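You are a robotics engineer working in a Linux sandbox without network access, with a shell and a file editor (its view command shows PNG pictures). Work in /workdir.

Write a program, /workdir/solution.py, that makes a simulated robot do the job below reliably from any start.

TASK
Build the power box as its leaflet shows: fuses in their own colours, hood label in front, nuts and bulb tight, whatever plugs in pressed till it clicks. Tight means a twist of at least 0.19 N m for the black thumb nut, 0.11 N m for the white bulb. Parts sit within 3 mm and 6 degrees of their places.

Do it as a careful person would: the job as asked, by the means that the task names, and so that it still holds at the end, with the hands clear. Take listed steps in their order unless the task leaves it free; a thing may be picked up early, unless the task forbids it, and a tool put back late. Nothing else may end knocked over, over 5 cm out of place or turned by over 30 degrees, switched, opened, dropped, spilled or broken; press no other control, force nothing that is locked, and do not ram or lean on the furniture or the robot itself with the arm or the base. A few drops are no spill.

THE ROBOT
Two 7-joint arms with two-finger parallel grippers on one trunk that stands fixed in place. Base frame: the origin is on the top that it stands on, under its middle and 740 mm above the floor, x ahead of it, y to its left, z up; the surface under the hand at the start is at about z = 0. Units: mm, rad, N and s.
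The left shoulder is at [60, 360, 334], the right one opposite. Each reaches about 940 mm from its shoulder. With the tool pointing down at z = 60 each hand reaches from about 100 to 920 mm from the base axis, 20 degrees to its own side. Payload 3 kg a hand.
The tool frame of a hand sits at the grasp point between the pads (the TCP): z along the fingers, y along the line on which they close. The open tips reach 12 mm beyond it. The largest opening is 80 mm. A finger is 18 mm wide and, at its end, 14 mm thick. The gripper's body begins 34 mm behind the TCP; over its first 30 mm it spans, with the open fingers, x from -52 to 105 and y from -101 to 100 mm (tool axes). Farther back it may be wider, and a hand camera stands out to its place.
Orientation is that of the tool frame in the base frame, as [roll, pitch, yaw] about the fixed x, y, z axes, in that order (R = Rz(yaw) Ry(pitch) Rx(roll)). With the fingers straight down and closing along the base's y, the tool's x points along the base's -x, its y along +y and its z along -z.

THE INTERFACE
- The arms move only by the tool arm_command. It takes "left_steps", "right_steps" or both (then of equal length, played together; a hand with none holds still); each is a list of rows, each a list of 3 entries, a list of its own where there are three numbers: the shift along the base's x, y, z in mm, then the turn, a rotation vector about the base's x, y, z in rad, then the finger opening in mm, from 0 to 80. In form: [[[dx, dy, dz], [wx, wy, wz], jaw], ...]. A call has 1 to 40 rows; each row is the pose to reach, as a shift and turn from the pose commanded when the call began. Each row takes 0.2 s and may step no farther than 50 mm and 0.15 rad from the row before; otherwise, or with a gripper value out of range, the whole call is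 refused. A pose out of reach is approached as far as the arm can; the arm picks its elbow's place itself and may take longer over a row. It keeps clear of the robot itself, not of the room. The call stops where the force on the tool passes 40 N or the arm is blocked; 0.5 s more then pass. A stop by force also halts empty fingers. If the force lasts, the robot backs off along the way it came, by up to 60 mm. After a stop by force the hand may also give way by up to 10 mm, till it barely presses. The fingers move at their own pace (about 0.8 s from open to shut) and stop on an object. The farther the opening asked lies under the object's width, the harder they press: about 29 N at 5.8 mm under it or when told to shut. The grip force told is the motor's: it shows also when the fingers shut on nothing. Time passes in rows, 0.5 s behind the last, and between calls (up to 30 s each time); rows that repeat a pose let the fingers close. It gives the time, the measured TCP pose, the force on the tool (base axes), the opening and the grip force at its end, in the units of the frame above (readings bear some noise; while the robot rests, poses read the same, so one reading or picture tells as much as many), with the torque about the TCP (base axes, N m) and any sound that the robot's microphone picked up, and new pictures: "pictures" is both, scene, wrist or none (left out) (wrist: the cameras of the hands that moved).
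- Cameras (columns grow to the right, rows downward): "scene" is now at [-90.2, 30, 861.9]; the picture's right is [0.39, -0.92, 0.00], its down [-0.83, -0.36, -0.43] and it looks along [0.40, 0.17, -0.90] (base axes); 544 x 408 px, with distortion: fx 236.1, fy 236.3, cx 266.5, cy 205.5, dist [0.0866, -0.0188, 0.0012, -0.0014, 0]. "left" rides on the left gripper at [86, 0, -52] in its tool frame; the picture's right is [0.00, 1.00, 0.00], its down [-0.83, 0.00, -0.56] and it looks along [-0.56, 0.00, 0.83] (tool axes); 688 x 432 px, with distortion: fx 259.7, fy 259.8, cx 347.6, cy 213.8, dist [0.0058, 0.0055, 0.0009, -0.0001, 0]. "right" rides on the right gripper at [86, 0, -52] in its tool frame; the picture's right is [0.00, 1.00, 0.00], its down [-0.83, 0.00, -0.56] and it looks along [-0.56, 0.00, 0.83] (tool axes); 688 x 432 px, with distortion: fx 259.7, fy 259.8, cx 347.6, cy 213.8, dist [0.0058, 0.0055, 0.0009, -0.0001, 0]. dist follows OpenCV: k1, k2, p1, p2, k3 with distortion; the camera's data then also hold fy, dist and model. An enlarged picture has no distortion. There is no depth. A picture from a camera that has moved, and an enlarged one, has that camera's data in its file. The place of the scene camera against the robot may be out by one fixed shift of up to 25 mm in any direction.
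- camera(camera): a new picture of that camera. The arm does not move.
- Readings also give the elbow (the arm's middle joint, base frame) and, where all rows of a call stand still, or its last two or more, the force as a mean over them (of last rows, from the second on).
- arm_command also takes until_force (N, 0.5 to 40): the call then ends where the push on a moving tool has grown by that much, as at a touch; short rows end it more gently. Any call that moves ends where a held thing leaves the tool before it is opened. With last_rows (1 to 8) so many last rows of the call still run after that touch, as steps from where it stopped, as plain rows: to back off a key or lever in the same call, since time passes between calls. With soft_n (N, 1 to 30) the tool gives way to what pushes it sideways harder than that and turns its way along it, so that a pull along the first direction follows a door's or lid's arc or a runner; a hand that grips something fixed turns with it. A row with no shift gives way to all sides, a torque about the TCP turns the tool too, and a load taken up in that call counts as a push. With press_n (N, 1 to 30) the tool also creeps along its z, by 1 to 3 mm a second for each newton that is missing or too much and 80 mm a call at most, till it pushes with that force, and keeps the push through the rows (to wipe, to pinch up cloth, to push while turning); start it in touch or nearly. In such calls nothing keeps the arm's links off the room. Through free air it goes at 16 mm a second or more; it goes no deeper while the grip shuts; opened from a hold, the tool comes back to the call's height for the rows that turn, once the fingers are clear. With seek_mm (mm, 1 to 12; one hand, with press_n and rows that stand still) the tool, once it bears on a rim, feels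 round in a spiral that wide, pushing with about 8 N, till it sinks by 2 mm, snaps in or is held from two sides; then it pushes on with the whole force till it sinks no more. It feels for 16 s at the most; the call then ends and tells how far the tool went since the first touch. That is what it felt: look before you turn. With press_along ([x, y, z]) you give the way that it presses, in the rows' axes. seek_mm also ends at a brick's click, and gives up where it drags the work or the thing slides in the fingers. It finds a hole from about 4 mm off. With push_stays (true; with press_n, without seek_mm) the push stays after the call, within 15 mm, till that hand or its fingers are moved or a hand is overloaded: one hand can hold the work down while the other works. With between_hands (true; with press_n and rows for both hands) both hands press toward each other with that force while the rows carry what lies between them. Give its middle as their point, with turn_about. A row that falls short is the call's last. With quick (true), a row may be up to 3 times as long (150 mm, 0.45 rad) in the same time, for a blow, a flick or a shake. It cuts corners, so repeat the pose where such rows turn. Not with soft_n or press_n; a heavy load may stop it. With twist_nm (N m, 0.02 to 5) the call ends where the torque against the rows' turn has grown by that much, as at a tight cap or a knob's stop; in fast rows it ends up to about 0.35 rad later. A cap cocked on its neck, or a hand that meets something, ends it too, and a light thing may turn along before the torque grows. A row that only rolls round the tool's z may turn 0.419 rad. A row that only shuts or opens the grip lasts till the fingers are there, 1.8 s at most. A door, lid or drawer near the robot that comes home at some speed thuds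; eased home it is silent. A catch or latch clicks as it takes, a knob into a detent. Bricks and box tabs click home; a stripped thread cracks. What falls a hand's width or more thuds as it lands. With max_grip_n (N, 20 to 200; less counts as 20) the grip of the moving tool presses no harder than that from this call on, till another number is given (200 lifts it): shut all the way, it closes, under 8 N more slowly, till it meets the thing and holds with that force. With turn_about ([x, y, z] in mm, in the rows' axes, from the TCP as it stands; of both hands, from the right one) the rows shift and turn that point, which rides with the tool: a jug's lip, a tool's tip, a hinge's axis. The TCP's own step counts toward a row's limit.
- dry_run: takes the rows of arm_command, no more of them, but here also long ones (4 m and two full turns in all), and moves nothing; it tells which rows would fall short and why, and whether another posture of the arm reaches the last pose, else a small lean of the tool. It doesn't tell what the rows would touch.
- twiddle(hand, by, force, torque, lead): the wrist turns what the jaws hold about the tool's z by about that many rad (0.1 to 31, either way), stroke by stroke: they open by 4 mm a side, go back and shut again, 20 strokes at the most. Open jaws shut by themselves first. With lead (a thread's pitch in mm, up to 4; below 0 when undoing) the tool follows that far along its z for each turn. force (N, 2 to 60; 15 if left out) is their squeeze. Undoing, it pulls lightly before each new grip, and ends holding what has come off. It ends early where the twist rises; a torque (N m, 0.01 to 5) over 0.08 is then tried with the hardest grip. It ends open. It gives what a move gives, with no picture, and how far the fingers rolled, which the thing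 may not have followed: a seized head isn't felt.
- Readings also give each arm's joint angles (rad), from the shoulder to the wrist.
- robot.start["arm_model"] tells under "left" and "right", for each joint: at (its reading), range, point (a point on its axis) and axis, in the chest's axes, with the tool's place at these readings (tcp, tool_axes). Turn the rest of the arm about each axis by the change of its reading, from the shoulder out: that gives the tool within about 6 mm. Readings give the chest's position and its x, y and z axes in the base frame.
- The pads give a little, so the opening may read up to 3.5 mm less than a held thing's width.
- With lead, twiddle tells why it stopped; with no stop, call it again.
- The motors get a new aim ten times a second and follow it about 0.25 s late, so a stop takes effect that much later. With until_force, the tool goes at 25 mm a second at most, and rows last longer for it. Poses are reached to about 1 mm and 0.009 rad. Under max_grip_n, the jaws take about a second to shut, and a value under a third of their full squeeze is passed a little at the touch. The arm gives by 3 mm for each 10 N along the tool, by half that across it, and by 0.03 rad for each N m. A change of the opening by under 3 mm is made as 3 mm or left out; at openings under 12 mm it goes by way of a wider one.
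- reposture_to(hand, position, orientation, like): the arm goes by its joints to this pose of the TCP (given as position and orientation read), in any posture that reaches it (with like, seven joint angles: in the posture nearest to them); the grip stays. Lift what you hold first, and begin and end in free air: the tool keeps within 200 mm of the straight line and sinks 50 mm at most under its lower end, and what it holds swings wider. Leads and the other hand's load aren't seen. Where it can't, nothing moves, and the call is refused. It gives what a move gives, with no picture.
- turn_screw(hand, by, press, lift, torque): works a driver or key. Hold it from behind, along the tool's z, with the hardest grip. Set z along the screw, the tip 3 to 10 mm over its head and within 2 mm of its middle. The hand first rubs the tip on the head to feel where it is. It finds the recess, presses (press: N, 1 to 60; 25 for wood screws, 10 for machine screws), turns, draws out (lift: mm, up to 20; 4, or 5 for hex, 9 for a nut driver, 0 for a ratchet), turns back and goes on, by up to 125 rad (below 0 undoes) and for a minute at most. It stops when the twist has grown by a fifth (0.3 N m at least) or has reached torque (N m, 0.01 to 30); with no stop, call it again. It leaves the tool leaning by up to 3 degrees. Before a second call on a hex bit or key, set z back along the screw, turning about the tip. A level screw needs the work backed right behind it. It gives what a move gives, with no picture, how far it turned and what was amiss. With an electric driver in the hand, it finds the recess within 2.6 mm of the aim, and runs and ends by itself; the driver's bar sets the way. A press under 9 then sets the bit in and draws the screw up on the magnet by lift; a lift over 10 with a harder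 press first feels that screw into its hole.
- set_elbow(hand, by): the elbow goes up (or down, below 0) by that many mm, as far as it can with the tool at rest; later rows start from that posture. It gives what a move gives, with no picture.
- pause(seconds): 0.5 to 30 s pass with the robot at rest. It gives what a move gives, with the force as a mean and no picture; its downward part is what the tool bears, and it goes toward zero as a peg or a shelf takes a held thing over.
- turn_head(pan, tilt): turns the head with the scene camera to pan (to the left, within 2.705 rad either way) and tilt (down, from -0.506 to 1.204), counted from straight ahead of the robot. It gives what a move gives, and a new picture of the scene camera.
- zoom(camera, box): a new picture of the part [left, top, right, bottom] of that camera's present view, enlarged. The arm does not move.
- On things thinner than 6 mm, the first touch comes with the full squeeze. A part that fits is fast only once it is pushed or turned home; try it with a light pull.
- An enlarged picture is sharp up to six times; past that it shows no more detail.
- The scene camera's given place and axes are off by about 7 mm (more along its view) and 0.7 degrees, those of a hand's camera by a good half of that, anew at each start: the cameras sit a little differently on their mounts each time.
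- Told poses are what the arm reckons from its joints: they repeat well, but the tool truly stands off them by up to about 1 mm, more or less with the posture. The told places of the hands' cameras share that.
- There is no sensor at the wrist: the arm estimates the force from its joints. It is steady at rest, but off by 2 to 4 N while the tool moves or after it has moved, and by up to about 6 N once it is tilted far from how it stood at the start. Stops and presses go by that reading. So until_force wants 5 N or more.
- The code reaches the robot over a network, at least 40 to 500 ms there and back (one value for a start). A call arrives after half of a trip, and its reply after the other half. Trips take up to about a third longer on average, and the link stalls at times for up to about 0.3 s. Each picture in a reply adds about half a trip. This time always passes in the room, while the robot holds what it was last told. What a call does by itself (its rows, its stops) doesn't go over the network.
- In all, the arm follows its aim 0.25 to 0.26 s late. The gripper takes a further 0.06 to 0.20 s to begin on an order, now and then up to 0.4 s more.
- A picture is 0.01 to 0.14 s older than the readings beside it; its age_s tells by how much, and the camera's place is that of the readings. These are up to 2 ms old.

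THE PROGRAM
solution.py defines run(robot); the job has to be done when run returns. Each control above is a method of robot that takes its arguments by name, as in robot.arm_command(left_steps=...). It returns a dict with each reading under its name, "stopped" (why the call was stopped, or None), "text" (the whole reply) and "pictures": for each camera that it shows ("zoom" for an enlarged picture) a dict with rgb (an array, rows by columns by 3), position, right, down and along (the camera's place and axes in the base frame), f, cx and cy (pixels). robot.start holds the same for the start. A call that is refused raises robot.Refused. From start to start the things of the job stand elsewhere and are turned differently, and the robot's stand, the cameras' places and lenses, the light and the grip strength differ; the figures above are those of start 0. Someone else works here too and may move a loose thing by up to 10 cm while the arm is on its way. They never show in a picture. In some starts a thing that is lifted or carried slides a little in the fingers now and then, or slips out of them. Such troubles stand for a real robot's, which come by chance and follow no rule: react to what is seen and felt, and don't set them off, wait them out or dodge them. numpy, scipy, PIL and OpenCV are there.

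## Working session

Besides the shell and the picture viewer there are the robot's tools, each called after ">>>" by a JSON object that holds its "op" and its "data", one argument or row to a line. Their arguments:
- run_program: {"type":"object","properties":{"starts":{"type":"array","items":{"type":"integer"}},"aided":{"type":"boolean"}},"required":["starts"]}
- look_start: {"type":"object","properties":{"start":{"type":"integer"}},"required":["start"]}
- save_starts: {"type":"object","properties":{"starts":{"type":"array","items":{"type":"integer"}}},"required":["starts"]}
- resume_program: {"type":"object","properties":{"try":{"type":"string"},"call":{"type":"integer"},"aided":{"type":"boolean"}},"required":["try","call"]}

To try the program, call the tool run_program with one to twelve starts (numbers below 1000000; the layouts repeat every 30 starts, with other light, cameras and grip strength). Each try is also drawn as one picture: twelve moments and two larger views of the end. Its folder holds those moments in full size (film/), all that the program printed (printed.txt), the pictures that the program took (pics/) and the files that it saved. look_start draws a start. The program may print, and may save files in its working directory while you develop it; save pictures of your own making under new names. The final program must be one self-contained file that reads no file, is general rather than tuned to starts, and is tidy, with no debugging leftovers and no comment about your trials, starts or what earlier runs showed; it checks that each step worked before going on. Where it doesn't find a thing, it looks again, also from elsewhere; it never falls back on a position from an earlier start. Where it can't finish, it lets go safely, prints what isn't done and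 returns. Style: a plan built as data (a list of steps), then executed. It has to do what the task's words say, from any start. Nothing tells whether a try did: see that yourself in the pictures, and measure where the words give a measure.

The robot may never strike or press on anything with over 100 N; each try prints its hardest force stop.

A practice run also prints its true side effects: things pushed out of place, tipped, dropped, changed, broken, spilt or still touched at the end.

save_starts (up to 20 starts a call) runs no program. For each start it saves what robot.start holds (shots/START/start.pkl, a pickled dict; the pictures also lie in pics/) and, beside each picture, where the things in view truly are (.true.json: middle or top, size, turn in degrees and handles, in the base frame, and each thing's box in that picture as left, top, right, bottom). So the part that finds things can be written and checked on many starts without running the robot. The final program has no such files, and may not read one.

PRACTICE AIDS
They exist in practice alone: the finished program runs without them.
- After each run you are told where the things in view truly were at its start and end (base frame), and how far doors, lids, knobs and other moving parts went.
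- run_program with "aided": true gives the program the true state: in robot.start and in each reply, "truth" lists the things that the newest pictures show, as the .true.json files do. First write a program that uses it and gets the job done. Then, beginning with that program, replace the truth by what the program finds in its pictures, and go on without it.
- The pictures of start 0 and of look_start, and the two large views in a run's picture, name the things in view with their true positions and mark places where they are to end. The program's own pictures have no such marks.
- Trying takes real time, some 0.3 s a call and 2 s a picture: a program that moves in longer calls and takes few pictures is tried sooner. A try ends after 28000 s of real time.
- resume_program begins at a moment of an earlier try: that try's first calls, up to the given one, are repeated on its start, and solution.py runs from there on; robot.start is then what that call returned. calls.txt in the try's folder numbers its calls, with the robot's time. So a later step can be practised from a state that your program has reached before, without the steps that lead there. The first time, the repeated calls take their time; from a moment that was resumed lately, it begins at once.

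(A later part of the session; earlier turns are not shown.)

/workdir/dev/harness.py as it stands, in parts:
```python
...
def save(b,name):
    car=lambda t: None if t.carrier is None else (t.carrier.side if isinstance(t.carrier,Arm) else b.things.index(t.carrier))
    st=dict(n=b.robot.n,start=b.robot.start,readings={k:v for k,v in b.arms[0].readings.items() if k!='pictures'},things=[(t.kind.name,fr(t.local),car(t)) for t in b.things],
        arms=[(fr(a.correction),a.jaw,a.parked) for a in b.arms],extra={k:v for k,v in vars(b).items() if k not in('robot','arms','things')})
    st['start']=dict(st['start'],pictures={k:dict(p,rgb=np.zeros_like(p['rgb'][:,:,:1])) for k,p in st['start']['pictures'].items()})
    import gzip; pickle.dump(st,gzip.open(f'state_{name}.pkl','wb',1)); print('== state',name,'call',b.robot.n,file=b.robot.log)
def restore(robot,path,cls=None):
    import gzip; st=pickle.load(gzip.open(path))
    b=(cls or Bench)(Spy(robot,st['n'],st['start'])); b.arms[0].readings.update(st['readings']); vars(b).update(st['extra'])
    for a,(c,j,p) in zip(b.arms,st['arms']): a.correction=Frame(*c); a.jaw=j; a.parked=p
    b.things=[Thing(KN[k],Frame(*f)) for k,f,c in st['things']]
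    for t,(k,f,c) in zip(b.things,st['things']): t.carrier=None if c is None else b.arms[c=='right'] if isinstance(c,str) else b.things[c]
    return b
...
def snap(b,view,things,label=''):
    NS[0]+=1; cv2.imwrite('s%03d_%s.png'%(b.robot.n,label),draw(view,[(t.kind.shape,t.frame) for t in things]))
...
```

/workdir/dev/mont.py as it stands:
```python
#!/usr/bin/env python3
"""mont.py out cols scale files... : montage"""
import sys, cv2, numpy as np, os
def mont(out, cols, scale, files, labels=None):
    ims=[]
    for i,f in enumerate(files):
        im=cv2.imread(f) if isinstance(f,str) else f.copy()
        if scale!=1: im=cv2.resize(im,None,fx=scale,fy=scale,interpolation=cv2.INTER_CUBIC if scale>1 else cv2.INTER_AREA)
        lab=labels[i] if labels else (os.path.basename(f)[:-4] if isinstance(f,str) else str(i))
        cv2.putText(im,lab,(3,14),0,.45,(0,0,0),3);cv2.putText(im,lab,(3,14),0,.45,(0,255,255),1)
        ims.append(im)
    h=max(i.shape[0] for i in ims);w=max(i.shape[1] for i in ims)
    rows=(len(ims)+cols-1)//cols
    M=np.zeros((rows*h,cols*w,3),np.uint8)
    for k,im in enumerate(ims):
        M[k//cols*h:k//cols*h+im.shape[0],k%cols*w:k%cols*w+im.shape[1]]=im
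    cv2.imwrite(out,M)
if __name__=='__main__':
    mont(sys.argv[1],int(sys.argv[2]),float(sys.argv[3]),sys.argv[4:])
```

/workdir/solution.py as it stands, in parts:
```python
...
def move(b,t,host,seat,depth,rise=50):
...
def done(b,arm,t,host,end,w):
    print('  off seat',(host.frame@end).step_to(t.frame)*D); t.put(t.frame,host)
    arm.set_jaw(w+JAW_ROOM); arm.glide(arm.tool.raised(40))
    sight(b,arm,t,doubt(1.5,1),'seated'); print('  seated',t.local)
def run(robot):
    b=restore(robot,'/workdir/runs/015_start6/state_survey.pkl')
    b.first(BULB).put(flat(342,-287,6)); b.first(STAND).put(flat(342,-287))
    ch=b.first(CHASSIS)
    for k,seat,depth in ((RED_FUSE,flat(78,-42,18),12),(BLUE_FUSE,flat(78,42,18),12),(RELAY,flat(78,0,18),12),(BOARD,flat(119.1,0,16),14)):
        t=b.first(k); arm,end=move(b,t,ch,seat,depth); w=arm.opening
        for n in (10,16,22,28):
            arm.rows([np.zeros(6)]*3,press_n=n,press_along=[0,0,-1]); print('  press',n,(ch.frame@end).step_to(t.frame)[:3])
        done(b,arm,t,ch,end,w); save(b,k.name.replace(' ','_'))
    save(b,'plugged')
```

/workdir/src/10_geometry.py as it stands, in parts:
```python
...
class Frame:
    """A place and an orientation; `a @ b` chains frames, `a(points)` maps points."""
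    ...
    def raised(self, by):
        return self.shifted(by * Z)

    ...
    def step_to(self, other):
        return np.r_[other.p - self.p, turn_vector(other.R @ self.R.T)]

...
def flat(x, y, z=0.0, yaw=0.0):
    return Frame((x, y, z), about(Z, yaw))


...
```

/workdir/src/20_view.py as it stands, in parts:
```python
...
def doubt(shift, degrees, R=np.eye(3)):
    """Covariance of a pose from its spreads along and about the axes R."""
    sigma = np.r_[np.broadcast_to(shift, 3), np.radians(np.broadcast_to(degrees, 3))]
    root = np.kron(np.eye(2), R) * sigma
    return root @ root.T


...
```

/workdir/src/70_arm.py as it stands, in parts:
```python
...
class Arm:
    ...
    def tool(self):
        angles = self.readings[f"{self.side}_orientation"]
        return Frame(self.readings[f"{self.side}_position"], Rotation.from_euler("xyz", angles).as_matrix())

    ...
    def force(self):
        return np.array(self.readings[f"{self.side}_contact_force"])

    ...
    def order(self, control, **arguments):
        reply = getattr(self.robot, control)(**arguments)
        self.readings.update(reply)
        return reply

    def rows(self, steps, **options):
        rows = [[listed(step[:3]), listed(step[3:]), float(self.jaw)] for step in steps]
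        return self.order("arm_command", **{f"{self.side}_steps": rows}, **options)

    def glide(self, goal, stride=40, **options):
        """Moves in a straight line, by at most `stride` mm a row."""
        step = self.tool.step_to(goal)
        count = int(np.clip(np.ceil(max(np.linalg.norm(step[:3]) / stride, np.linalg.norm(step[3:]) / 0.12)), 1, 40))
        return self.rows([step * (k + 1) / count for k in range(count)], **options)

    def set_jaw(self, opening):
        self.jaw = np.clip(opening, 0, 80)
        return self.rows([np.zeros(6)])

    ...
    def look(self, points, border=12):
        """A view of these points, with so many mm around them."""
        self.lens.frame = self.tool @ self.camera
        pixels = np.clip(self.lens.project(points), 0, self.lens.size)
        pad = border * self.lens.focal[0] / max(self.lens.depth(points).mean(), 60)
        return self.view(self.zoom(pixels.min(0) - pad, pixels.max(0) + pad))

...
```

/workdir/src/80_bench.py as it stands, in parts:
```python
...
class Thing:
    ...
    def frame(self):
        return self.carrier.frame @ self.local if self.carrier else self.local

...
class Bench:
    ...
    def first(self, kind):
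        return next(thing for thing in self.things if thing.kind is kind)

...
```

>>> {"op": "resume_program", "data": {
  "try": "runs/015_start6",
  "call": 32
}}

```text
start 6: the program ran to its end; ended at 165 s after 111 calls; force stops 0; side effects: none; picture: runs/020_start6/film.png
truly, at the start (base frame, mm): power box chassis middle [312.0, 78.0, 51.0], turned -92.0 degrees; large blue cell middle [166.0, 91.0, 34.0], turned 48.0 degrees; large blue cell middle [136.0, -80.0, 34.0], turned 129.0 degrees; large blue cell middle [109.0, -218.0, 34.0], turned 75.0 degrees; large blue cell middle [49.0, -115.0, 34.0], turned 56.0 degrees; large blue cell middle [517.0, -337.0, 34.0], turned -159.0 degrees; large blue cell middle [283.0, -196.0, 34.0], turned 116.0 degrees; contact plate middle [460.0, 248.0, 9.0], turned -89.0 degrees; red fuse middle [469.0, -6.0, 25.0], turned -93.0 degrees; blue fuse middle [465.0, -66.0, 25.0], turned -93.0 degrees; yellow relay middle [551.0, -159.0, 20.0], turned -132.0 degrees; charger board middle [459.0, -174.0, 34.0], turned -93.0 degrees; black thumb nut middle [434.0, 107.0, 8.0], turned -42.0 degrees; black thumb nut middle [454.0, 56.0, 8.0], turned -81.0 degrees; orange hood middle [273.0, 470.0, 68.0], turned -86.0 degrees; red isolator plug middle [456.0, -225.0, 27.0], turned -93.0 degrees
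truly, at the end (base frame, mm): power box chassis middle [312.0, 78.0, 51.0], turned -92.0 degrees; large blue cell middle [166.0, 91.0, 34.0], turned 48.0 degrees; large blue cell middle [136.0, -80.0, 34.0], turned 129.0 degrees; large blue cell middle [109.0, -218.0, 34.0], turned 75.0 degrees; large blue cell middle [49.0, -115.0, 34.0], turned 56.0 degrees; large blue cell middle [517.0, -337.0, 34.0], turned -159.0 degrees; large blue cell middle [283.0, -196.0, 34.0], turned 116.0 degrees; contact plate middle [460.0, 248.0, 9.0], turned -89.0 degrees; red fuse middle [267.0, 1.0, 35.0], turned -92.0 degrees; blue fuse middle [351.0, -1.0, 35.0], turned -92.0 degrees; yellow relay middle [309.0, 0.0, 38.0], turned -92.0 degrees; charger board middle [308.0, -41.0, 43.0], turned 88.0 degrees; black thumb nut middle [434.0, 107.0, 8.0], turned -42.0 degrees; black thumb nut middle [454.0, 56.0, 8.0], turned -81.0 degrees; orange hood middle [273.0, 470.0, 68.0], turned -86.0 degrees; red isolator plug middle [456.0, -224.0, 27.0], turned -94.0 degrees
ver sup 0.82 [-0.04 -0.11 -0.17  1.85 -0.29  0.38]
  host sup 0.78 [ 1.09 -1.11 -0.2  -0.05 -0.31 -0.04]
  err [ 0.01 -0.07 -0.58  0.15 -0.02 -0.44]
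  seat sup 0.87 [ 0.02 -0.07  0.01 -0.13  0.03  0.04]
  err [ 0.11 -0.21  1.09  0.02 -0.05  0.12]
  err [ 0.21 -0.31 -0.31  0.02 -0.05  0.12]
  off seat [-0.43 -0.2   9.81 -0.02  0.05 -0.12]
  press 10 [-0.33 -0.4   7.21]
  press 16 [-0.56 -0.95  3.41]
  press 22 [-0.26 -0.54 -0.49]
  press 28 [-0.21 -0.7  -0.49]
  off seat [-0.21 -0.7  -0.49 -0.02 -0.01 -0.06]
  seated sup 0.77 [ 0.15  0.85  0.74  0.04 -0.08 -0.43]
  seated [77.8 41.9 18.3] [-0.5  0.   0.1]
== relay 1.20998835410215 left Grip(across=90, width=28, height=32, slanted=(27,), depths=(0, 4, 8)) 89
  hover sup 0.77 [ 1.11 -1.08 -1.1   1.63 -1.93  0.02]
  near sup 0.73 [-0.11  0.18  0.47 -0.05  0.34 -0.19]
  w 27.6 [-0.6 -0.1 31.4] [-179.8    0.3  179.4]
  held sup 0.69 [ 0.32 -0.77  0.88 -0.86  0.6   0.23]
  over sup 0.75 [ 0.04  0.17 -0.67  0.1  -0.56  0.3 ]
  host sup 0.68 [-0.15  0.68  0.37  0.14  0.15 -0.04]
  err [ 0.15  0.08  0.31 -0.03 -0.07  0.14]
  seat sup 0.71 [-0.15 -0.3  -0.13 -0.12 -0.06  0.04]
  err [ 0.1   0.37  0.73 -0.26 -0.19 -0.34]
  err [ 0.    0.17 -0.37  0.26 -0.02  0.18]
  off seat [ 0.28 -0.58  5.77 -0.2   0.02 -0.06]
  press 10 [ 0.08 -0.55  3.67]
  press 16 [ 0.18 -0.65  2.77]
  press 22 [ 0.25 -1.16 -0.53]
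  press 28 [ 0.25 -1.69 -1.13]
  off seat [ 0.25 -1.69 -1.13 -0.03 -0.1  -0.18]
  seated sup 0.83 [ 0.04  0.89  0.4  -0.59 -0.3   0.04]
  seated [78.8  0.3 17.3] [-0.1 -0.6  0.4]
== charger board 1.6708653046558022 left Grip(across=90, width=47.5, height=51, slanted=(45, 35), depths=(0, 4, 8, 11)) 116
  hover sup 0.85 [ 2.51 -0.04  0.47 -3.37  0.09 -0.47]
  near sup 0.82 [-0.03 -0.16 -0.18 -0.12 -0.01  0.09]
  w 47.5 [-0.4  0.3 51.5] [-179.9    0.1 -179.9]
  held sup 0.77 [ 0.62 -0.43  0.2  -1.11  0.07  0.21]
  over sup 0.77 [ 0.46 -1.12  0.4  -0.01  0.27  0.21]
  host sup 0.60 [-1.34 -0.42 -0.36 -0.19  0.31 -0.03]
  err [-0.13  0.6   0.88 -0.31  0.06  0.23]
  seat sup 0.76 [-0.17  0.33 -0.09  0.1   0.11  0.07]
  err [-0.83 -0.89 -0.22  0.31  0.27 -0.27]
  err [ 0.47  0.81  0.08 -0.32  0.06  0.3 ]
  off seat [-0.43 -0.32 11.41  0.33  0.17 -0.25]
  press 10 [-0.13 -0.42  1.91]
  press 16 [-0.53 -0.36 -1.59]
  press 22 [-0.53 -0.46 -1.59]
  press 28 [-0.53 -0.52 -1.59]
  off seat [-0.53 -0.52 -1.59  0.33  0.17 -0.31]
  seated sup 0.85 [-0.13  0.05  0.31 -0.02 -0.22 -0.42]
  seated [119.6  -0.6  14.7] [179.3  -0.3  -0. ]
```

```bash
cd /workdir/runs/020_start6; head -22 printed.txt; grep -E "press_n|until_force=6|==" log.txt | cut -c1-250; rm -f ../../dev/v/a.png; python ../../dev/mont.py ../../dev/v/a.png 3 .7 $(ls s*_over.png s*_seat.png s*_seated.png)
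```

```text
== red fuse 1.9763849562399725 left Grip(across=0, width=29, height=27, slanted=(17, 22), depths=(0, 4, 8, 11)) 32
  hover sup 0.81 [ 0.01  1.37 -0.8   0.24  1.95  0.03]
  near sup 0.72 [-0.39 -0.07  0.82  0.02 -0.21  0.09]
  w 28.8 [ 0.1 -1.1 26.8] [-90.    0.1 179.8]
  held sup 0.66 [ 0.69  0.87  0.29 -0.79 -1.57  0.15]
  over sup 0.68 [ 0.4   0.13 -0.11 -0.25 -0.72 -0.43]
  host sup 0.68 [0.17 0.89 0.66 0.11 0.1  0.77]
  err [-0.05 -0.13  0.59  0.03 -0.12  0.08]
  seat sup 0.80 [-0.1   0.08 -0.07  0.06 -0.11  0.05]
  err [-0.26 -0.14  0.06  0.09 -0.23  0.13]
  err [ 0.64  0.26 -1.14 -0.02  0.29 -0.38]
  off seat [ 0.1  -0.35 10.34  0.02 -0.29  0.38]
  press 10 [ 0.02 -0.41  7.94]
  press 16 [ 0.15 -0.64  3.84]
  press 22 [ 0.12 -0.46 -0.46]
  press 28 [ 0.12 -0.56 -0.56]
  off seat [ 0.12 -0.56 -0.56 -0.21 -0.34  0.05]
  seated sup 0.75 [ 0.06  0.05 -0.26  0.19  1.72 -0.25]
  seated [ 78.5 -41.8  17.2] [-0.2 -0.1 -1.4]
== blue fuse 0.17596741732680898 left Grip(across=90, width=9, height=27, slanted=(23,), depths=(0, 4, 8)) 62
  hover sup 0.81 [ 2.    0.44 -0.75 -0.77 -0.26 -0.29]
  near sup 0.76 [-0.07  0.18  0.4  -0.23  0.    0.01]
55 arm_co l 4x(0.0 0.0 -20.0 r0.0 j0) until_force=6 -> t 55.8 [268.5, 0.9, 55.3] F [1.9, 0.7, 1.1] Tz 0.1 w 28.8 34.5 ['stopped in row 3 (left hand): touch'] ['stopped in row 3 (le']
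56 arm_co l 3x(0.0 0.0 0.0 r0.0 j0) press_n=10 press_along=[0, 0, -1] -> t 57.2 [268.4, 0.9, 52.9] F [0.7, -0.6, 5.6] Tz 0.02 w 28.8 34.0  
57 arm_co l 3x(0.0 0.0 0.0 r0.0 j0) press_n=16 press_along=[0, 0, -1] -> t 58.6 [268.5, 0.7, 48.8] F [-0.2, 1.4, 12.8] Tz -0.04 w 28.8 34.1  
58 arm_co l 3x(0.0 0.0 0.0 r0.0 j0) press_n=22 press_along=[0, 0, -1] -> t 60.0 [268.5, 0.9, 44.5] F [-0.2, 2.9, 17.2] Tz -0.17 w 28.8 33.7 ['heard: snap'] ['heard']
59 arm_co l 3x(0.0 0.0 0.0 r0.0 j0) press_n=28 press_along=[0, 0, -1] -> t 61.5 [268.5, 0.8, 44.4] F [-2.6, 5.9, 28.4] Tz -0.17 w 28.8 34.6  
== state red_fuse call 62
82 arm_co l 4x(0.0 0.0 -20.0 r0.0 j0) until_force=6 -> t 87.7 [352.3, -0.5, 54.7] F [1.8, -0.5, 1.6] Tz 0.01 w 8.4 34.0 ['stopped in row 3 (left hand): touch'] ['stopped in row 3 (le']
83 arm_co l 3x(0.0 0.0 0.0 r0.0 j0) press_n=10 press_along=[0, 0, -1] -> t 89.1 [352.4, -0.7, 52.1] F [0.6, -0.2, 5.9] Tz 0.06 w 8.4 34.1  
84 arm_co l 3x(0.0 0.0 0.0 r0.0 j0) press_n=16 press_along=[0, 0, -1] -> t 90.6 [352.2, -1.2, 48.3] F [-2.9, 0.6, 12.0] Tz 0.18 w 8.4 34.4  
85 arm_co l 3x(0.0 0.0 0.0 r0.0 j0) press_n=22 press_along=[0, 0, -1] -> t 92.0 [352.5, -0.9, 44.4] F [-2.8, 2.8, 20.4] Tz 0.11 w 8.4 33.8 ['heard: snap'] ['heard']
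86 arm_co l 3x(0.0 0.0 0.0 r0.0 j0) press_n=28 press_along=[0, 0, -1] -> t 93.4 [352.5, -1.0, 44.4] F [-4.6, 4.8, 28.4] Tz 0.11 w 8.6 33.5  
== state blue_fuse call 89
109 arm_co l 4x(0.0 0.0 -20.0 r0.0 j0) until_force=6 -> t 120.6 [310.8, -0.2, 55.6] F [2.3, 0.2, -3.4] Tz 0.07 w 27.6 33.5 ['stopped in row 4 (left hand): touch'] ['stopped in row 4 (le']
110 arm_co l 3x(0.0 0.0 0.0 r0.0 j0) press_n=10 press_along=[0, 0, -1] -> t 122.0 [310.6, -0.1, 53.5] F [0.0, 1.3, 9.5] Tz 0.03 w 27.6 34.2  
111 arm_co l 3x(0.0 0.0 0.0 r0.0 j0) press_n=16 press_along=[0, 0, -1] -> t 123.5 [310.7, -0.2, 52.6] F [-0.8, 2.4, 14.5] Tz 0.05 w 27.6 34.1  
112 arm_co l 3x(0.0 0.0 0.0 r0.0 j0) press_n=22 press_along=[0, 0, -1] -> t 125.0 [310.7, -0.8, 49.3] F [-2.4, 2.9, 20.9] Tz 0.15 w 27.6 33.9 ['heard: snap'] ['heard']
113 arm_co l 3x(0.0 0.0 0.0 r0.0 j0) press_n=28 press_along=[0, 0, -1] -> t 126.4 [310.7, -1.4, 48.7] F [-4.0, 4.6, 27.9] Tz 0.12 w 27.6 33.6  
== state relay call 116
136 arm_co l 5x(0.0 0.0 -22.0 r0.0 j0) until_force=6 -> t 156.1 [309.1, -40.1, 78.7] F [1.3, -0.9, 0.3] Tz 0.15 w 47.5 34.3 ['stopped in row 3 (left hand): touch'] ['stopped in row 3 (le']
137 arm_co l 3x(0.0 0.0 0.0 r0.0 j0) press_n=10 press_along=[0, 0, -1] -> t 157.5 [309.4, -40.2, 69.2] F [1.6, -0.3, -0.1] Tz -0.09 w 47.5 34.1  
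138 arm_co l 3x(0.0 0.0 0.0 r0.0 j0) press_n=16 press_along=[0, 0, -1] -> t 158.9 [309.0, -40.2, 65.7] F [-1.2, 4.9, 16.9] Tz 0.11 w 47.5 33.7 ['heard: snap'] ['heard']
139 arm_co l 3x(0.0 0.0 0.0 r0.0 j0) press_n=22 press_along=[0, 0, -1] -> t 160.3 [309.0, -40.3, 65.7] F [-2.1, 6.7, 23.0] Tz 0.15 w 47.5 33.9  
140 arm_co l 3x(0.0 0.0 0.0 r0.0 j0) press_n=28 press_along=[0, 0, -1] -> t 161.7 [309.0, -40.3, 65.7] F [-3.4, 8.7, 28.8] Tz 0.16 w 47.5 33.7  
== state charger_board call 143
== state plugged call 143
```

View /workdir/dev/v/a.png

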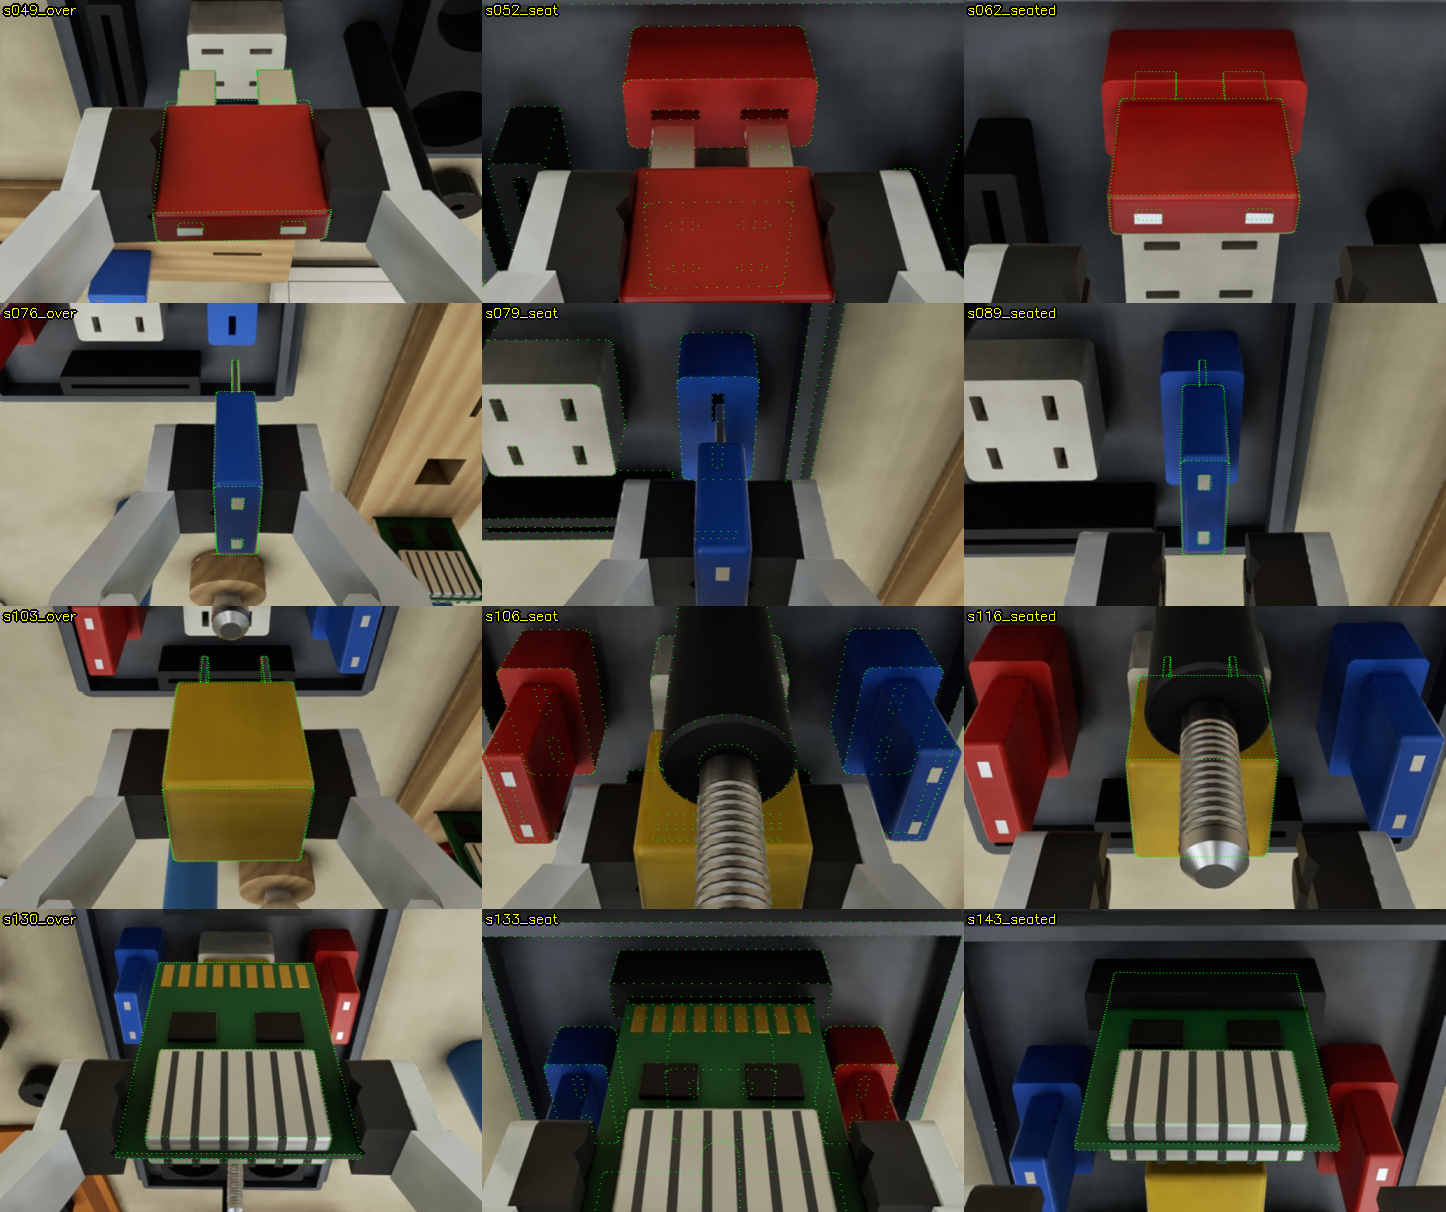

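```bash
cd /workdir; head -2 runs/020_start6/calls.txt; tail -2 runs/020_start6/calls.txt; python - <<'EOF'
s=open('solution.py').read()
a=s.index("    b=restore(")
s=s[:a]+'''    b=restore(robot,'/workdir/runs/020_start6/state_plugged.pkl'); ch=b.first(CHASSIS)
    t=b.first(PLATE); arm,end=move(b,t,ch,flat(-40,0,82),19); w=arm.opening
    arm.rows([np.zeros(6)]*3,press_n=8,press_along=[0,0,-1]); done(b,arm,t,ch,end,w); save(b,'plate')
    for x,t in zip(STUDS,[t for t in b.things if t.kind is NUT]):
        arm,end=move(b,t,ch,flat(x,0,88),13)
        for i in range(4):
            r=arm.order('twiddle',hand=arm.side,by=25,force=15,torque=0.26,lead=1.0); print('  tw',(ch.frame@end).step_to(t.frame)[:3],r['stopped'])
            if r['stopped']: break
        t.put(ch.frame@end.raised(ch.frame.inv(t.frame.p)[2]-88),ch)
        done(b,arm,t,ch,end,25); save(b,'nut%d'%x)
'''
open('solution.py','w').write(s)
EOF
```

```text
1 1.5 s arm_command
2 2.9 s arm_command
142 164.3 s arm_command
143 164.7 s zoom
```

>>> {"op": "resume_program", "data": {
  "try": "runs/020_start6",
  "call": 143
}}

```text
start 6: the program ran to its end; ended at 539 s after 89 calls; force stops 2, the hardest at 54 N; side effects: none; picture: runs/021_start6/film.png
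truly, at the start (base frame, mm): power box chassis middle [312.0, 78.0, 51.0], turned -92.0 degrees; large blue cell middle [166.0, 91.0, 34.0], turned 48.0 degrees; large blue cell middle [136.0, -80.0, 34.0], turned 129.0 degrees; large blue cell middle [109.0, -218.0, 34.0], turned 75.0 degrees; large blue cell middle [49.0, -115.0, 34.0], turned 56.0 degrees; large blue cell middle [517.0, -337.0, 34.0], turned -159.0 degrees; large blue cell middle [283.0, -196.0, 34.0], turned 116.0 degrees; contact plate middle [460.0, 248.0, 9.0], turned -89.0 degrees; red fuse middle [469.0, -6.0, 25.0], turned -93.0 degrees; blue fuse middle [465.0, -66.0, 25.0], turned -93.0 degrees; yellow relay middle [551.0, -159.0, 20.0], turned -132.0 degrees; charger board middle [459.0, -174.0, 34.0], turned -93.0 degrees; black thumb nut middle [434.0, 107.0, 8.0], turned -42.0 degrees; black thumb nut middle [454.0, 56.0, 8.0], turned -81.0 degrees; orange hood middle [273.0, 470.0, 68.0], turned -86.0 degrees; red isolator plug middle [456.0, -225.0, 27.0], turned -93.0 degrees
truly, at the end (base frame, mm): power box chassis middle [300.0, 82.0, 51.0], turned -96.0 degrees; large blue cell middle [166.0, 91.0, 34.0], turned 48.0 degrees; large blue cell middle [136.0, -80.0, 34.0], turned 129.0 degrees; large blue cell middle [109.0, -218.0, 34.0], turned 75.0 degrees; large blue cell middle [49.0, -115.0, 34.0], turned 56.0 degrees; large blue cell middle [517.0, -337.0, 34.0], turned -159.0 degrees; large blue cell middle [283.0, -196.0, 34.0], turned 116.0 degrees; contact plate middle [305.0, 122.0, 91.0], turned -96.0 degrees; red fuse middle [250.0, 9.0, 35.0], turned -96.0 degrees; blue fuse middle [334.0, 0.0, 35.0], turned -96.0 degrees; yellow relay middle [292.0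, 5.0, 38.0], turned -96.0 degrees; charger board middle [287.0, -36.0, 43.0], turned 83.0 degrees; black thumb nut middle [312.0, 194.0, 96.0], turned -133.0 degrees; black thumb nut middle [297.0, 51.0, 96.0], turned 140.0 degrees; orange hood middle [273.0, 470.0, 68.0], turned -86.0 degrees; red isolator plug middle [456.0, -224.0, 27.0], turned -94.0 degrees
over sup 0.48 [-0.1   0.05 -0.16 -0.26 -0.47 -0.36]
  host sup 0.69 [ 1.06  0.59 -0.16  0.22  0.13 -0.09]
  err [ 0.08  0.18 -0.26 -0.23  0.27  0.1 ]
  seat sup 0.76 [ 0.39  0.08 -0.15 -0.07 -0.3  -0.  ]
  err [-0.05  0.28  0.15  0.44 -0.38 -0.02]
  err [ 0.05  0.08 -0.35 -0.25 -0.08 -0.02]
  off seat [ 0.52 -0.06  0.25  0.08  0.09  0.02]
  off seat [ 0.56  0.24 -0.05 -0.22 -0.02 -0.1 ]
  seated sup 0.61 [-0.49  0.28  0.26  0.15 -0.39  0.21]
  seated [-40.5   0.1  82.2] [ 0.1 -0.1  0.4]
== thumb nut 1.8184437179990396 right Grip(across=0, width=25, height=14, slanted=(9,), depths=(0, 4, 8, 11)) 168
  hover sup 0.78 [ 1.8   0.15  0.03 -0.53 -1.5   0.01]
  near sup 0.76 [ 0.15 -0.15  0.03  0.45 -0.25 -0.  ]
  w 24.7 [-0.9  0.2 14.3] [ 59.9   0.1 179.9]
  held sup 0.59 [-0.02  0.32 -0.08 -0.45  0.45 -0.01]
  over sup 0.71 [ 0.45 -0.    0.11  0.28  0.47 -0.  ]
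  host sup 0.67 [ 0.25 -0.58  0.36 -0.   -0.14 -0.58]
  err [-1.16 -0.01  0.2  -0.15 -0.04 -0.1 ]
  seat sup 0.83 [ 0.18 -0.26  0.01 -0.01  0.09 -0.02]
  err [ 0.72 -0.25 -0.22 -0.12  0.08  0.39]
  err [-0.28  0.25 -0.02 -0.16  0.04 -0.12]
  off seat [ 0.71  0.61  5.92  0.24 -0.13  0.12]
  tw [-0.34 -0.06  1.33] None
  tw [-0.2   1.14 -1.87] the force on the tool passed its limit at 40 N (the readings are from after the stop); the commanded pose is now the measured one
  off seat [-0.    0.   -1.87 -0.   -0.    0.  ]
  seated sup 0.69 [ 0.51 -0.31  2.6   1.6   0.16 -0.05]
  seated [-111.7    0.5   88.7] [75.   0.6  1.5]
== thumb nut 8.668625429586273 left Grip(across=0, width=25, height=14, slanted=(9,), depths=(0, 4, 8, 11)) 199
  hover sup 0.72 [-0.31  2.05  1.86 -0.75 -0.57  0.  ]
  near sup 0.68 [ 1.1  -1.01 -1.27 -0.16  0.33  0.  ]
  w 24.5 [ 1.  -1.  16.5] [-149.8   -6.3  176.5]
  held sup 0.59 [ 1.18  0.85  0.05  0.56 -0.08  0.05]
  over sup 0.80 [ 0.53  0.19 -0.17  1.04 -0.74  0.05]
  host sup 0.72 [-0.18  0.74  0.54  0.01 -0.23  0.67]
  err [-0.52 -0.63  0.57 -0.22  0.2  -0.13]
  seat sup 0.62 [ 0.46  0.05 -0.09 -0.03  0.02  0.01]
  err [ 0.09  0.47 -0.4  -0.09 -0.23 -0.17]
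  err [ 0.29  0.27 -0.1   0.36 -0.13 -0.15]
  off seat [-0.32 -0.67  5.61 -0.36  0.13  0.21]
  tw [-1.28 -4.11  1.22] None
  tw [-13.82  10.15  11.  ] the force on the tool passed its limit at 54 N (the readings are from after the stop); the commanded pose is now the measured one
  off seat [-0.04 -0.01 11.04 -0.   -0.    0.  ]
  seated sup 0.18 [-0.26  2.22  0.24 -0.02 -0.03 -0.02]
  seated [29.8 -0.3 99.3] [-45.   0.   0.]
```

```bash
cd /workdir/runs/021_start6; head -8 printed.txt; grep -E "press_n|until_force=6|==|twid" log.txt | cut -c1-520; rm -f ../../dev/v/a.png; python ../../dev/mont.py ../../dev/v/a.png 3 .7 $(ls s*_over.png s*_seat.png s*_seated.png)
```

```text
== contact plate 1.9010901214564893 left Grip(across=0, width=59, height=19, slanted=(21,), depths=(0, 2)) 143
  hover sup 0.53 [ 0.79  1.   -0.26  0.15  0.21  0.89]
  near sup 0.52 [ 0.22 -0.02  0.27 -0.01  0.39  0.07]
  w 59.5 [ 0.1 -0.2 19.6] [-90.1  -0.2 179.8]
  held sup 0.60 [ 0.28  0.25  0.34 -0.    0.04  0.22]
  over sup 0.48 [-0.1   0.05 -0.16 -0.26 -0.47 -0.36]
  host sup 0.69 [ 1.06  0.59 -0.16  0.22  0.13 -0.09]
  err [ 0.08  0.18 -0.26 -0.23  0.27  0.1 ]
164 arm_co l 6x(0.0 0.0 -27.0 r0.0 j0) until_force=6 -> t 193.5 [314.3, 118.4, 101.6] F [2.6, -0.2, 0.9] Tz 0.05 w 59.5 34.0 ['stopped in row 6 (left hand): touch'] ['stopped in row 6 (le']
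165 arm_co l 3x(0.0 0.0 0.0 r0.0 j0) press_n=8 press_along=[0, 0, -1] -> t 194.9 [314.3, 118.8, 101.3] F [0.9, 0.0, 5.4] Tz 0.03 w 59.5 33.9  
== state plate call 168
194 arm_co r 5x(0.0 0.0 -21.0 r0.0 j0) until_force=6 -> t 240.0 [317.6, 190.7, 108.6] F [-0.2, -0.2, 0.3] Tz -0.01 w 24.7 34.2 ['stopped in row 4 (right hand): touch'] ['stopped in row 4 (ri']
195 twiddl r by=25 force=15 torque=0.26 lead=1.0 -> t 304.1 [316.0, 189.9, 104.0] F [-1.0, 0.9, -0.1] Tz -0.16 w 38.9 0.0 ['fingers rolled: 20.769', 'strokes: 7'] ['fingers rolled', 'strokes']
196 twiddl r by=25 force=15 torque=0.26 lead=1.0 -> t 357.9 [316.7, 190.2, 100.8] F [-1.5, 0.3, -0.2] Tz -0.21 w 38.9 0.0 ['stops so far: 1, the hardest at 40 N', 'stopped: the force on the tool passed its limit at 40 N (the readings are from after the stop); the commanded pose is now the measured one', 'fingers rolled: 12.566', 'strokes: 5'] ['stops so far', 'fingers rolled', 'strokes']
== state nut-112 call 199
227 arm_co l 5x(0.0 0.0 -21.0 r0.0 j0) until_force=6 -> t 404.5 [312.0, 47.5, 110.9] F [1.2, -0.2, 0.6] Tz 0.15 w 24.5 33.4 ['stops so far: 1, the hardest at 40 N', 'stopped in row 4 (left hand): touch'] ['stops so far', 'stopped in row 4 (le']
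228 twiddl l by=25 force=15 torque=0.26 lead=1.0 -> t 467.5 [311.7, 46.5, 106.1] F [2.4, 1.4, -1.1] Tz 0.0 w 38.4 0.0 ['stops so far: 1, the hardest at 40 N', 'fingers rolled: 17.628', 'strokes: 7'] ['stops so far', 'fingers rolled', 'strokes']
229 twiddl l by=25 force=15 torque=0.26 lead=1.0 -> t 535.6 [298.3, 59.7, 116.1] F [0.2, -0.1, 0.8] Tz 0.03 w 12.0 0.1 ['stops so far: 2, the hardest at 54 N', 'stopped: the force on the tool passed its limit at 54 N (the readings are from after the stop); the commanded pose is now the measured one', 'fingers rolled: 14.853', 'strokes: 7'] ['stops so far', 'fingers rolled', 'strokes']
== state nut32 call 232
```

View /workdir/dev/v/a.png

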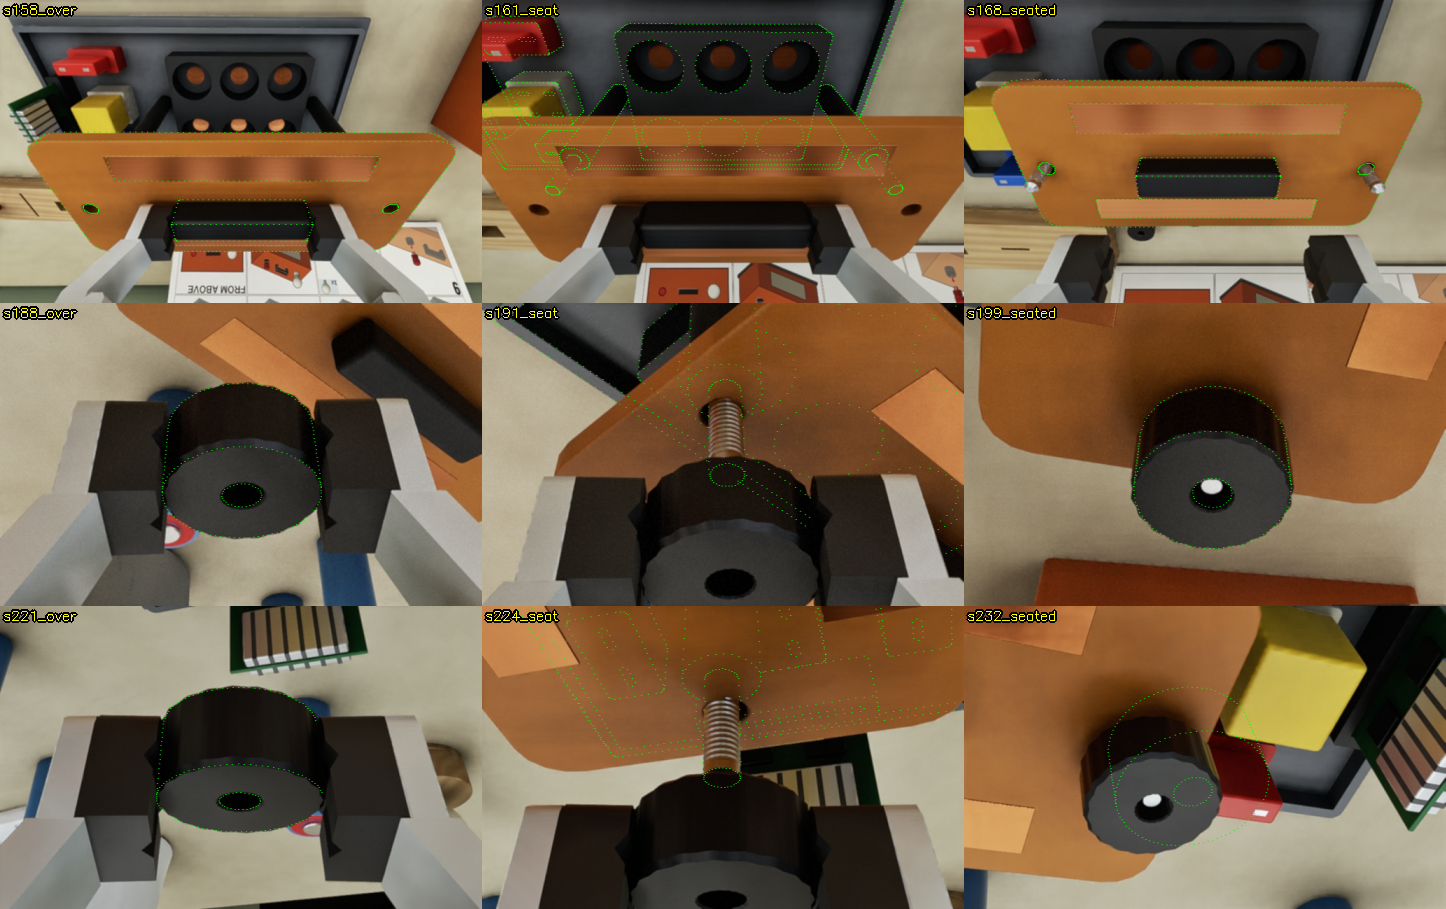

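```bash
cd /workdir; cp solution.py dev/exp_parts.py; python - <<'EOF'
s=open('solution.py').read()
a=s.index("    b=restore(")
s=s[:a]+'''    b=restore(robot,'/workdir/runs/021_start6/state_plate.pkl'); b.robot.n=194; ch=b.first(CHASSIS)
    arm=b.arms[1]; arm.readings.update({k:v for k,v in robot.start.items() if k!='pictures'}); arm.jaw=0
    t=b.first(NUT); t.put(ch.frame@flat(-112,0,94)); print(arm.q,arm.chain.low[6],arm.chain.high[6])
    def tz(): return arm.readings['right_wrist_torque'][2]
    def roll(a,lead=1.0,**k):
        n=int(np.ceil(abs(a)/.4)); r=arm.rows([np.r_[0,0,-lead*a/6.283*(i+1)/n,0,0,-a*(i+1)/n] for i in range(n)],**k); return r
    def see():
        v=arm.look(t.corners); f=b.fit(t,[v],doubt((.3,.3,1.5),(.3,.3,.1))); t.put(f.frame); snap(b,v,[t],'n'); return '%.2f %s'%(f.support,ch.frame.inv(t.frame.p))
    print(see())
    for stroke in range(12):
        room=arm.chain.high[6]-0.15-arm.q[6]; a=min(room,4.5); out=[]
        for k in range(3):
            q0=arm.q[6]; r=roll(a/3,twist_nm=0.2); out.append('%.2f Tz %.2f Fz %.1f %s'%(arm.q[6]-q0,tz(),arm.force[2],(r['stopped'] or '')[20:60]))
            if r['stopped']: break
        arm.set_jaw(33); print(stroke,out,see(),'tool',ch.frame.inv(arm.tool.p))
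        roll(-(arm.q[6]-arm.chain.low[6]-0.6),0); arm.glide(Frame(t.frame((0,0,14)),arm.tool.R)); arm.set_jaw(0)
'''
open('solution.py','w').write(s)
EOF
```

```text
(no output)
```

>>> {"op": "resume_program", "data": {
  "try": "runs/021_start6",
  "call": 194
}}

```text
start 6: the program ran to its end; ended at 371 s after 90 calls; force stops 0; side effects: bb nut is still touched; picture: runs/022_start6/film.png
truly, at the start (base frame, mm): power box chassis middle [312.0, 78.0, 51.0], turned -92.0 degrees; large blue cell middle [166.0, 91.0, 34.0], turned 48.0 degrees; large blue cell middle [136.0, -80.0, 34.0], turned 129.0 degrees; large blue cell middle [109.0, -218.0, 34.0], turned 75.0 degrees; large blue cell middle [49.0, -115.0, 34.0], turned 56.0 degrees; large blue cell middle [517.0, -337.0, 34.0], turned -159.0 degrees; large blue cell middle [283.0, -196.0, 34.0], turned 116.0 degrees; contact plate middle [460.0, 248.0, 9.0], turned -89.0 degrees; red fuse middle [469.0, -6.0, 25.0], turned -93.0 degrees; blue fuse middle [465.0, -66.0, 25.0], turned -93.0 degrees; yellow relay middle [551.0, -159.0, 20.0], turned -132.0 degrees; charger board middle [459.0, -174.0, 34.0], turned -93.0 degrees; black thumb nut middle [434.0, 107.0, 8.0], turned -42.0 degrees; black thumb nut middle [454.0, 56.0, 8.0], turned -81.0 degrees; orange hood middle [273.0, 470.0, 68.0], turned -86.0 degrees; red isolator plug middle [456.0, -225.0, 27.0], turned -93.0 degrees
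truly, at the end (base frame, mm): power box chassis middle [312.0, 78.0, 51.0], turned -92.0 degrees; large blue cell middle [166.0, 91.0, 34.0], turned 48.0 degrees; large blue cell middle [136.0, -80.0, 34.0], turned 129.0 degrees; large blue cell middle [109.0, -218.0, 34.0], turned 75.0 degrees; large blue cell middle [49.0, -115.0, 34.0], turned 56.0 degrees; large blue cell middle [517.0, -337.0, 34.0], turned -159.0 degrees; large blue cell middle [283.0, -196.0, 34.0], turned 116.0 degrees; contact plate middle [313.0, 119.0, 91.0], turned -91.0 degrees; red fuse middle [268.0, 1.0, 35.0], turned -92.0 degrees; blue fuse middle [352.0, -1.0, 35.0], turned -92.0 degrees; yellow relay middle [310.0, 1.0, 38.0], turned -92.0 degrees; charger board middle [309.0, -41.0, 43.0], turned 88.0 degrees; black thumb nut middle [315.0, 190.0, 95.0], turned -28.0 degrees; black thumb nut middle [454.0, 56.0, 8.0], turned -81.0 degrees; orange hood middle [273.0, 470.0, 68.0], turned -86.0 degrees; red isolator plug middle [456.0, -224.0, 27.0], turned -94.0 degrees
[ 1.06  0.49  0.08  2.01 -0.07  0.62 -2.71] -3.64774 2.07694
0.62 [-111.29    0.94   93.74]
0 ['1.36 Tz -0.06 Fz 2.7 ', '1.34 Tz -0.22 Fz 3.6 ', '1.33 Tz -0.12 Fz 0.9 ght hand): the torque grew by the amount'] 0.70 [-111.54    0.9    92.42] tool [-112.51   -1.16  107.27]
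1 ['1.37 Tz -0.20 Fz 0.0 ', '1.32 Tz -0.16 Fz 3.0 ', '1.34 Tz -0.15 Fz 1.8 '] 0.68 [-111.74    0.9    91.78] tool [-111.75    0.66  105.77]
2 ['1.38 Tz -0.05 Fz 0.3 ', '1.32 Tz -0.07 Fz -0.5 ', '1.33 Tz -0.08 Fz 0.5 '] 0.65 [-111.72    0.82   91.39] tool [-110.76    1.19  104.47]
3 ['1.37 Tz -0.27 Fz 2.3 ', '0.81 Tz -0.03 Fz -0.3 ght hand): the torque grew by the amount'] 0.64 [-111.6     1.27   91.08] tool [-111.45    0.77  105.07]
4 ['1.36 Tz -0.17 Fz 0.3 ', '1.34 Tz -0.24 Fz -0.4 ', '1.32 Tz -0.07 Fz 0.4 '] 0.69 [-111.59    1.24   89.95] tool [-111.94    0.16  104.27]
5 ['1.35 Tz -0.07 Fz 0.6 ', '1.34 Tz -0.11 Fz 1.4 ', '1.32 Tz 0.01 Fz 0.0 '] 0.68 [-111.47    1.04   89.03] tool [-110.97    1.58  103.67]
6 ['1.35 Tz -0.21 Fz 0.3 ', '1.31 Tz -0.06 Fz 0.6 ', '1.34 Tz -0.07 Fz 2.4 '] 0.66 [-111.39    0.93   88.44] tool [-111.86    1.36  103.07]
7 ['1.34 Tz -0.19 Fz 1.2 ', '1.31 Tz -0.15 Fz 1.1 ', '1.33 Tz -0.15 Fz 0.5 '] 0.64 [-111.69    1.12   87.94] tool [-111.65    0.77  102.37]
8 ['1.35 Tz -0.13 Fz 1.8 ', '1.31 Tz -0.18 Fz 2.2 ', '0.68 Tz -0.28 Fz 1.2 ght hand): the torque grew by the amount'] 0.65 [-111.6     1.13   87.57] tool [-111.64    0.67  101.07]
9 ['0.47 Tz -0.12 Fz 1.8 ght hand): the torque grew by the amount'] 0.70 [-111.43    1.27   87.22] tool [-111.25    1.18  101.87]
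10 ['0.04 Tz 0.01 Fz 1.1 ght hand): the torque grew by the amount'] 0.63 [-111.31    1.81   88.16] tool [-111.87    1.87  100.57]
11 ['0.08 Tz -0.14 Fz 1.5 ght hand): the torque grew by the amount'] 0.70 [-111.64    1.82   88.41] tool [-111.16    1.38  101.57]
```

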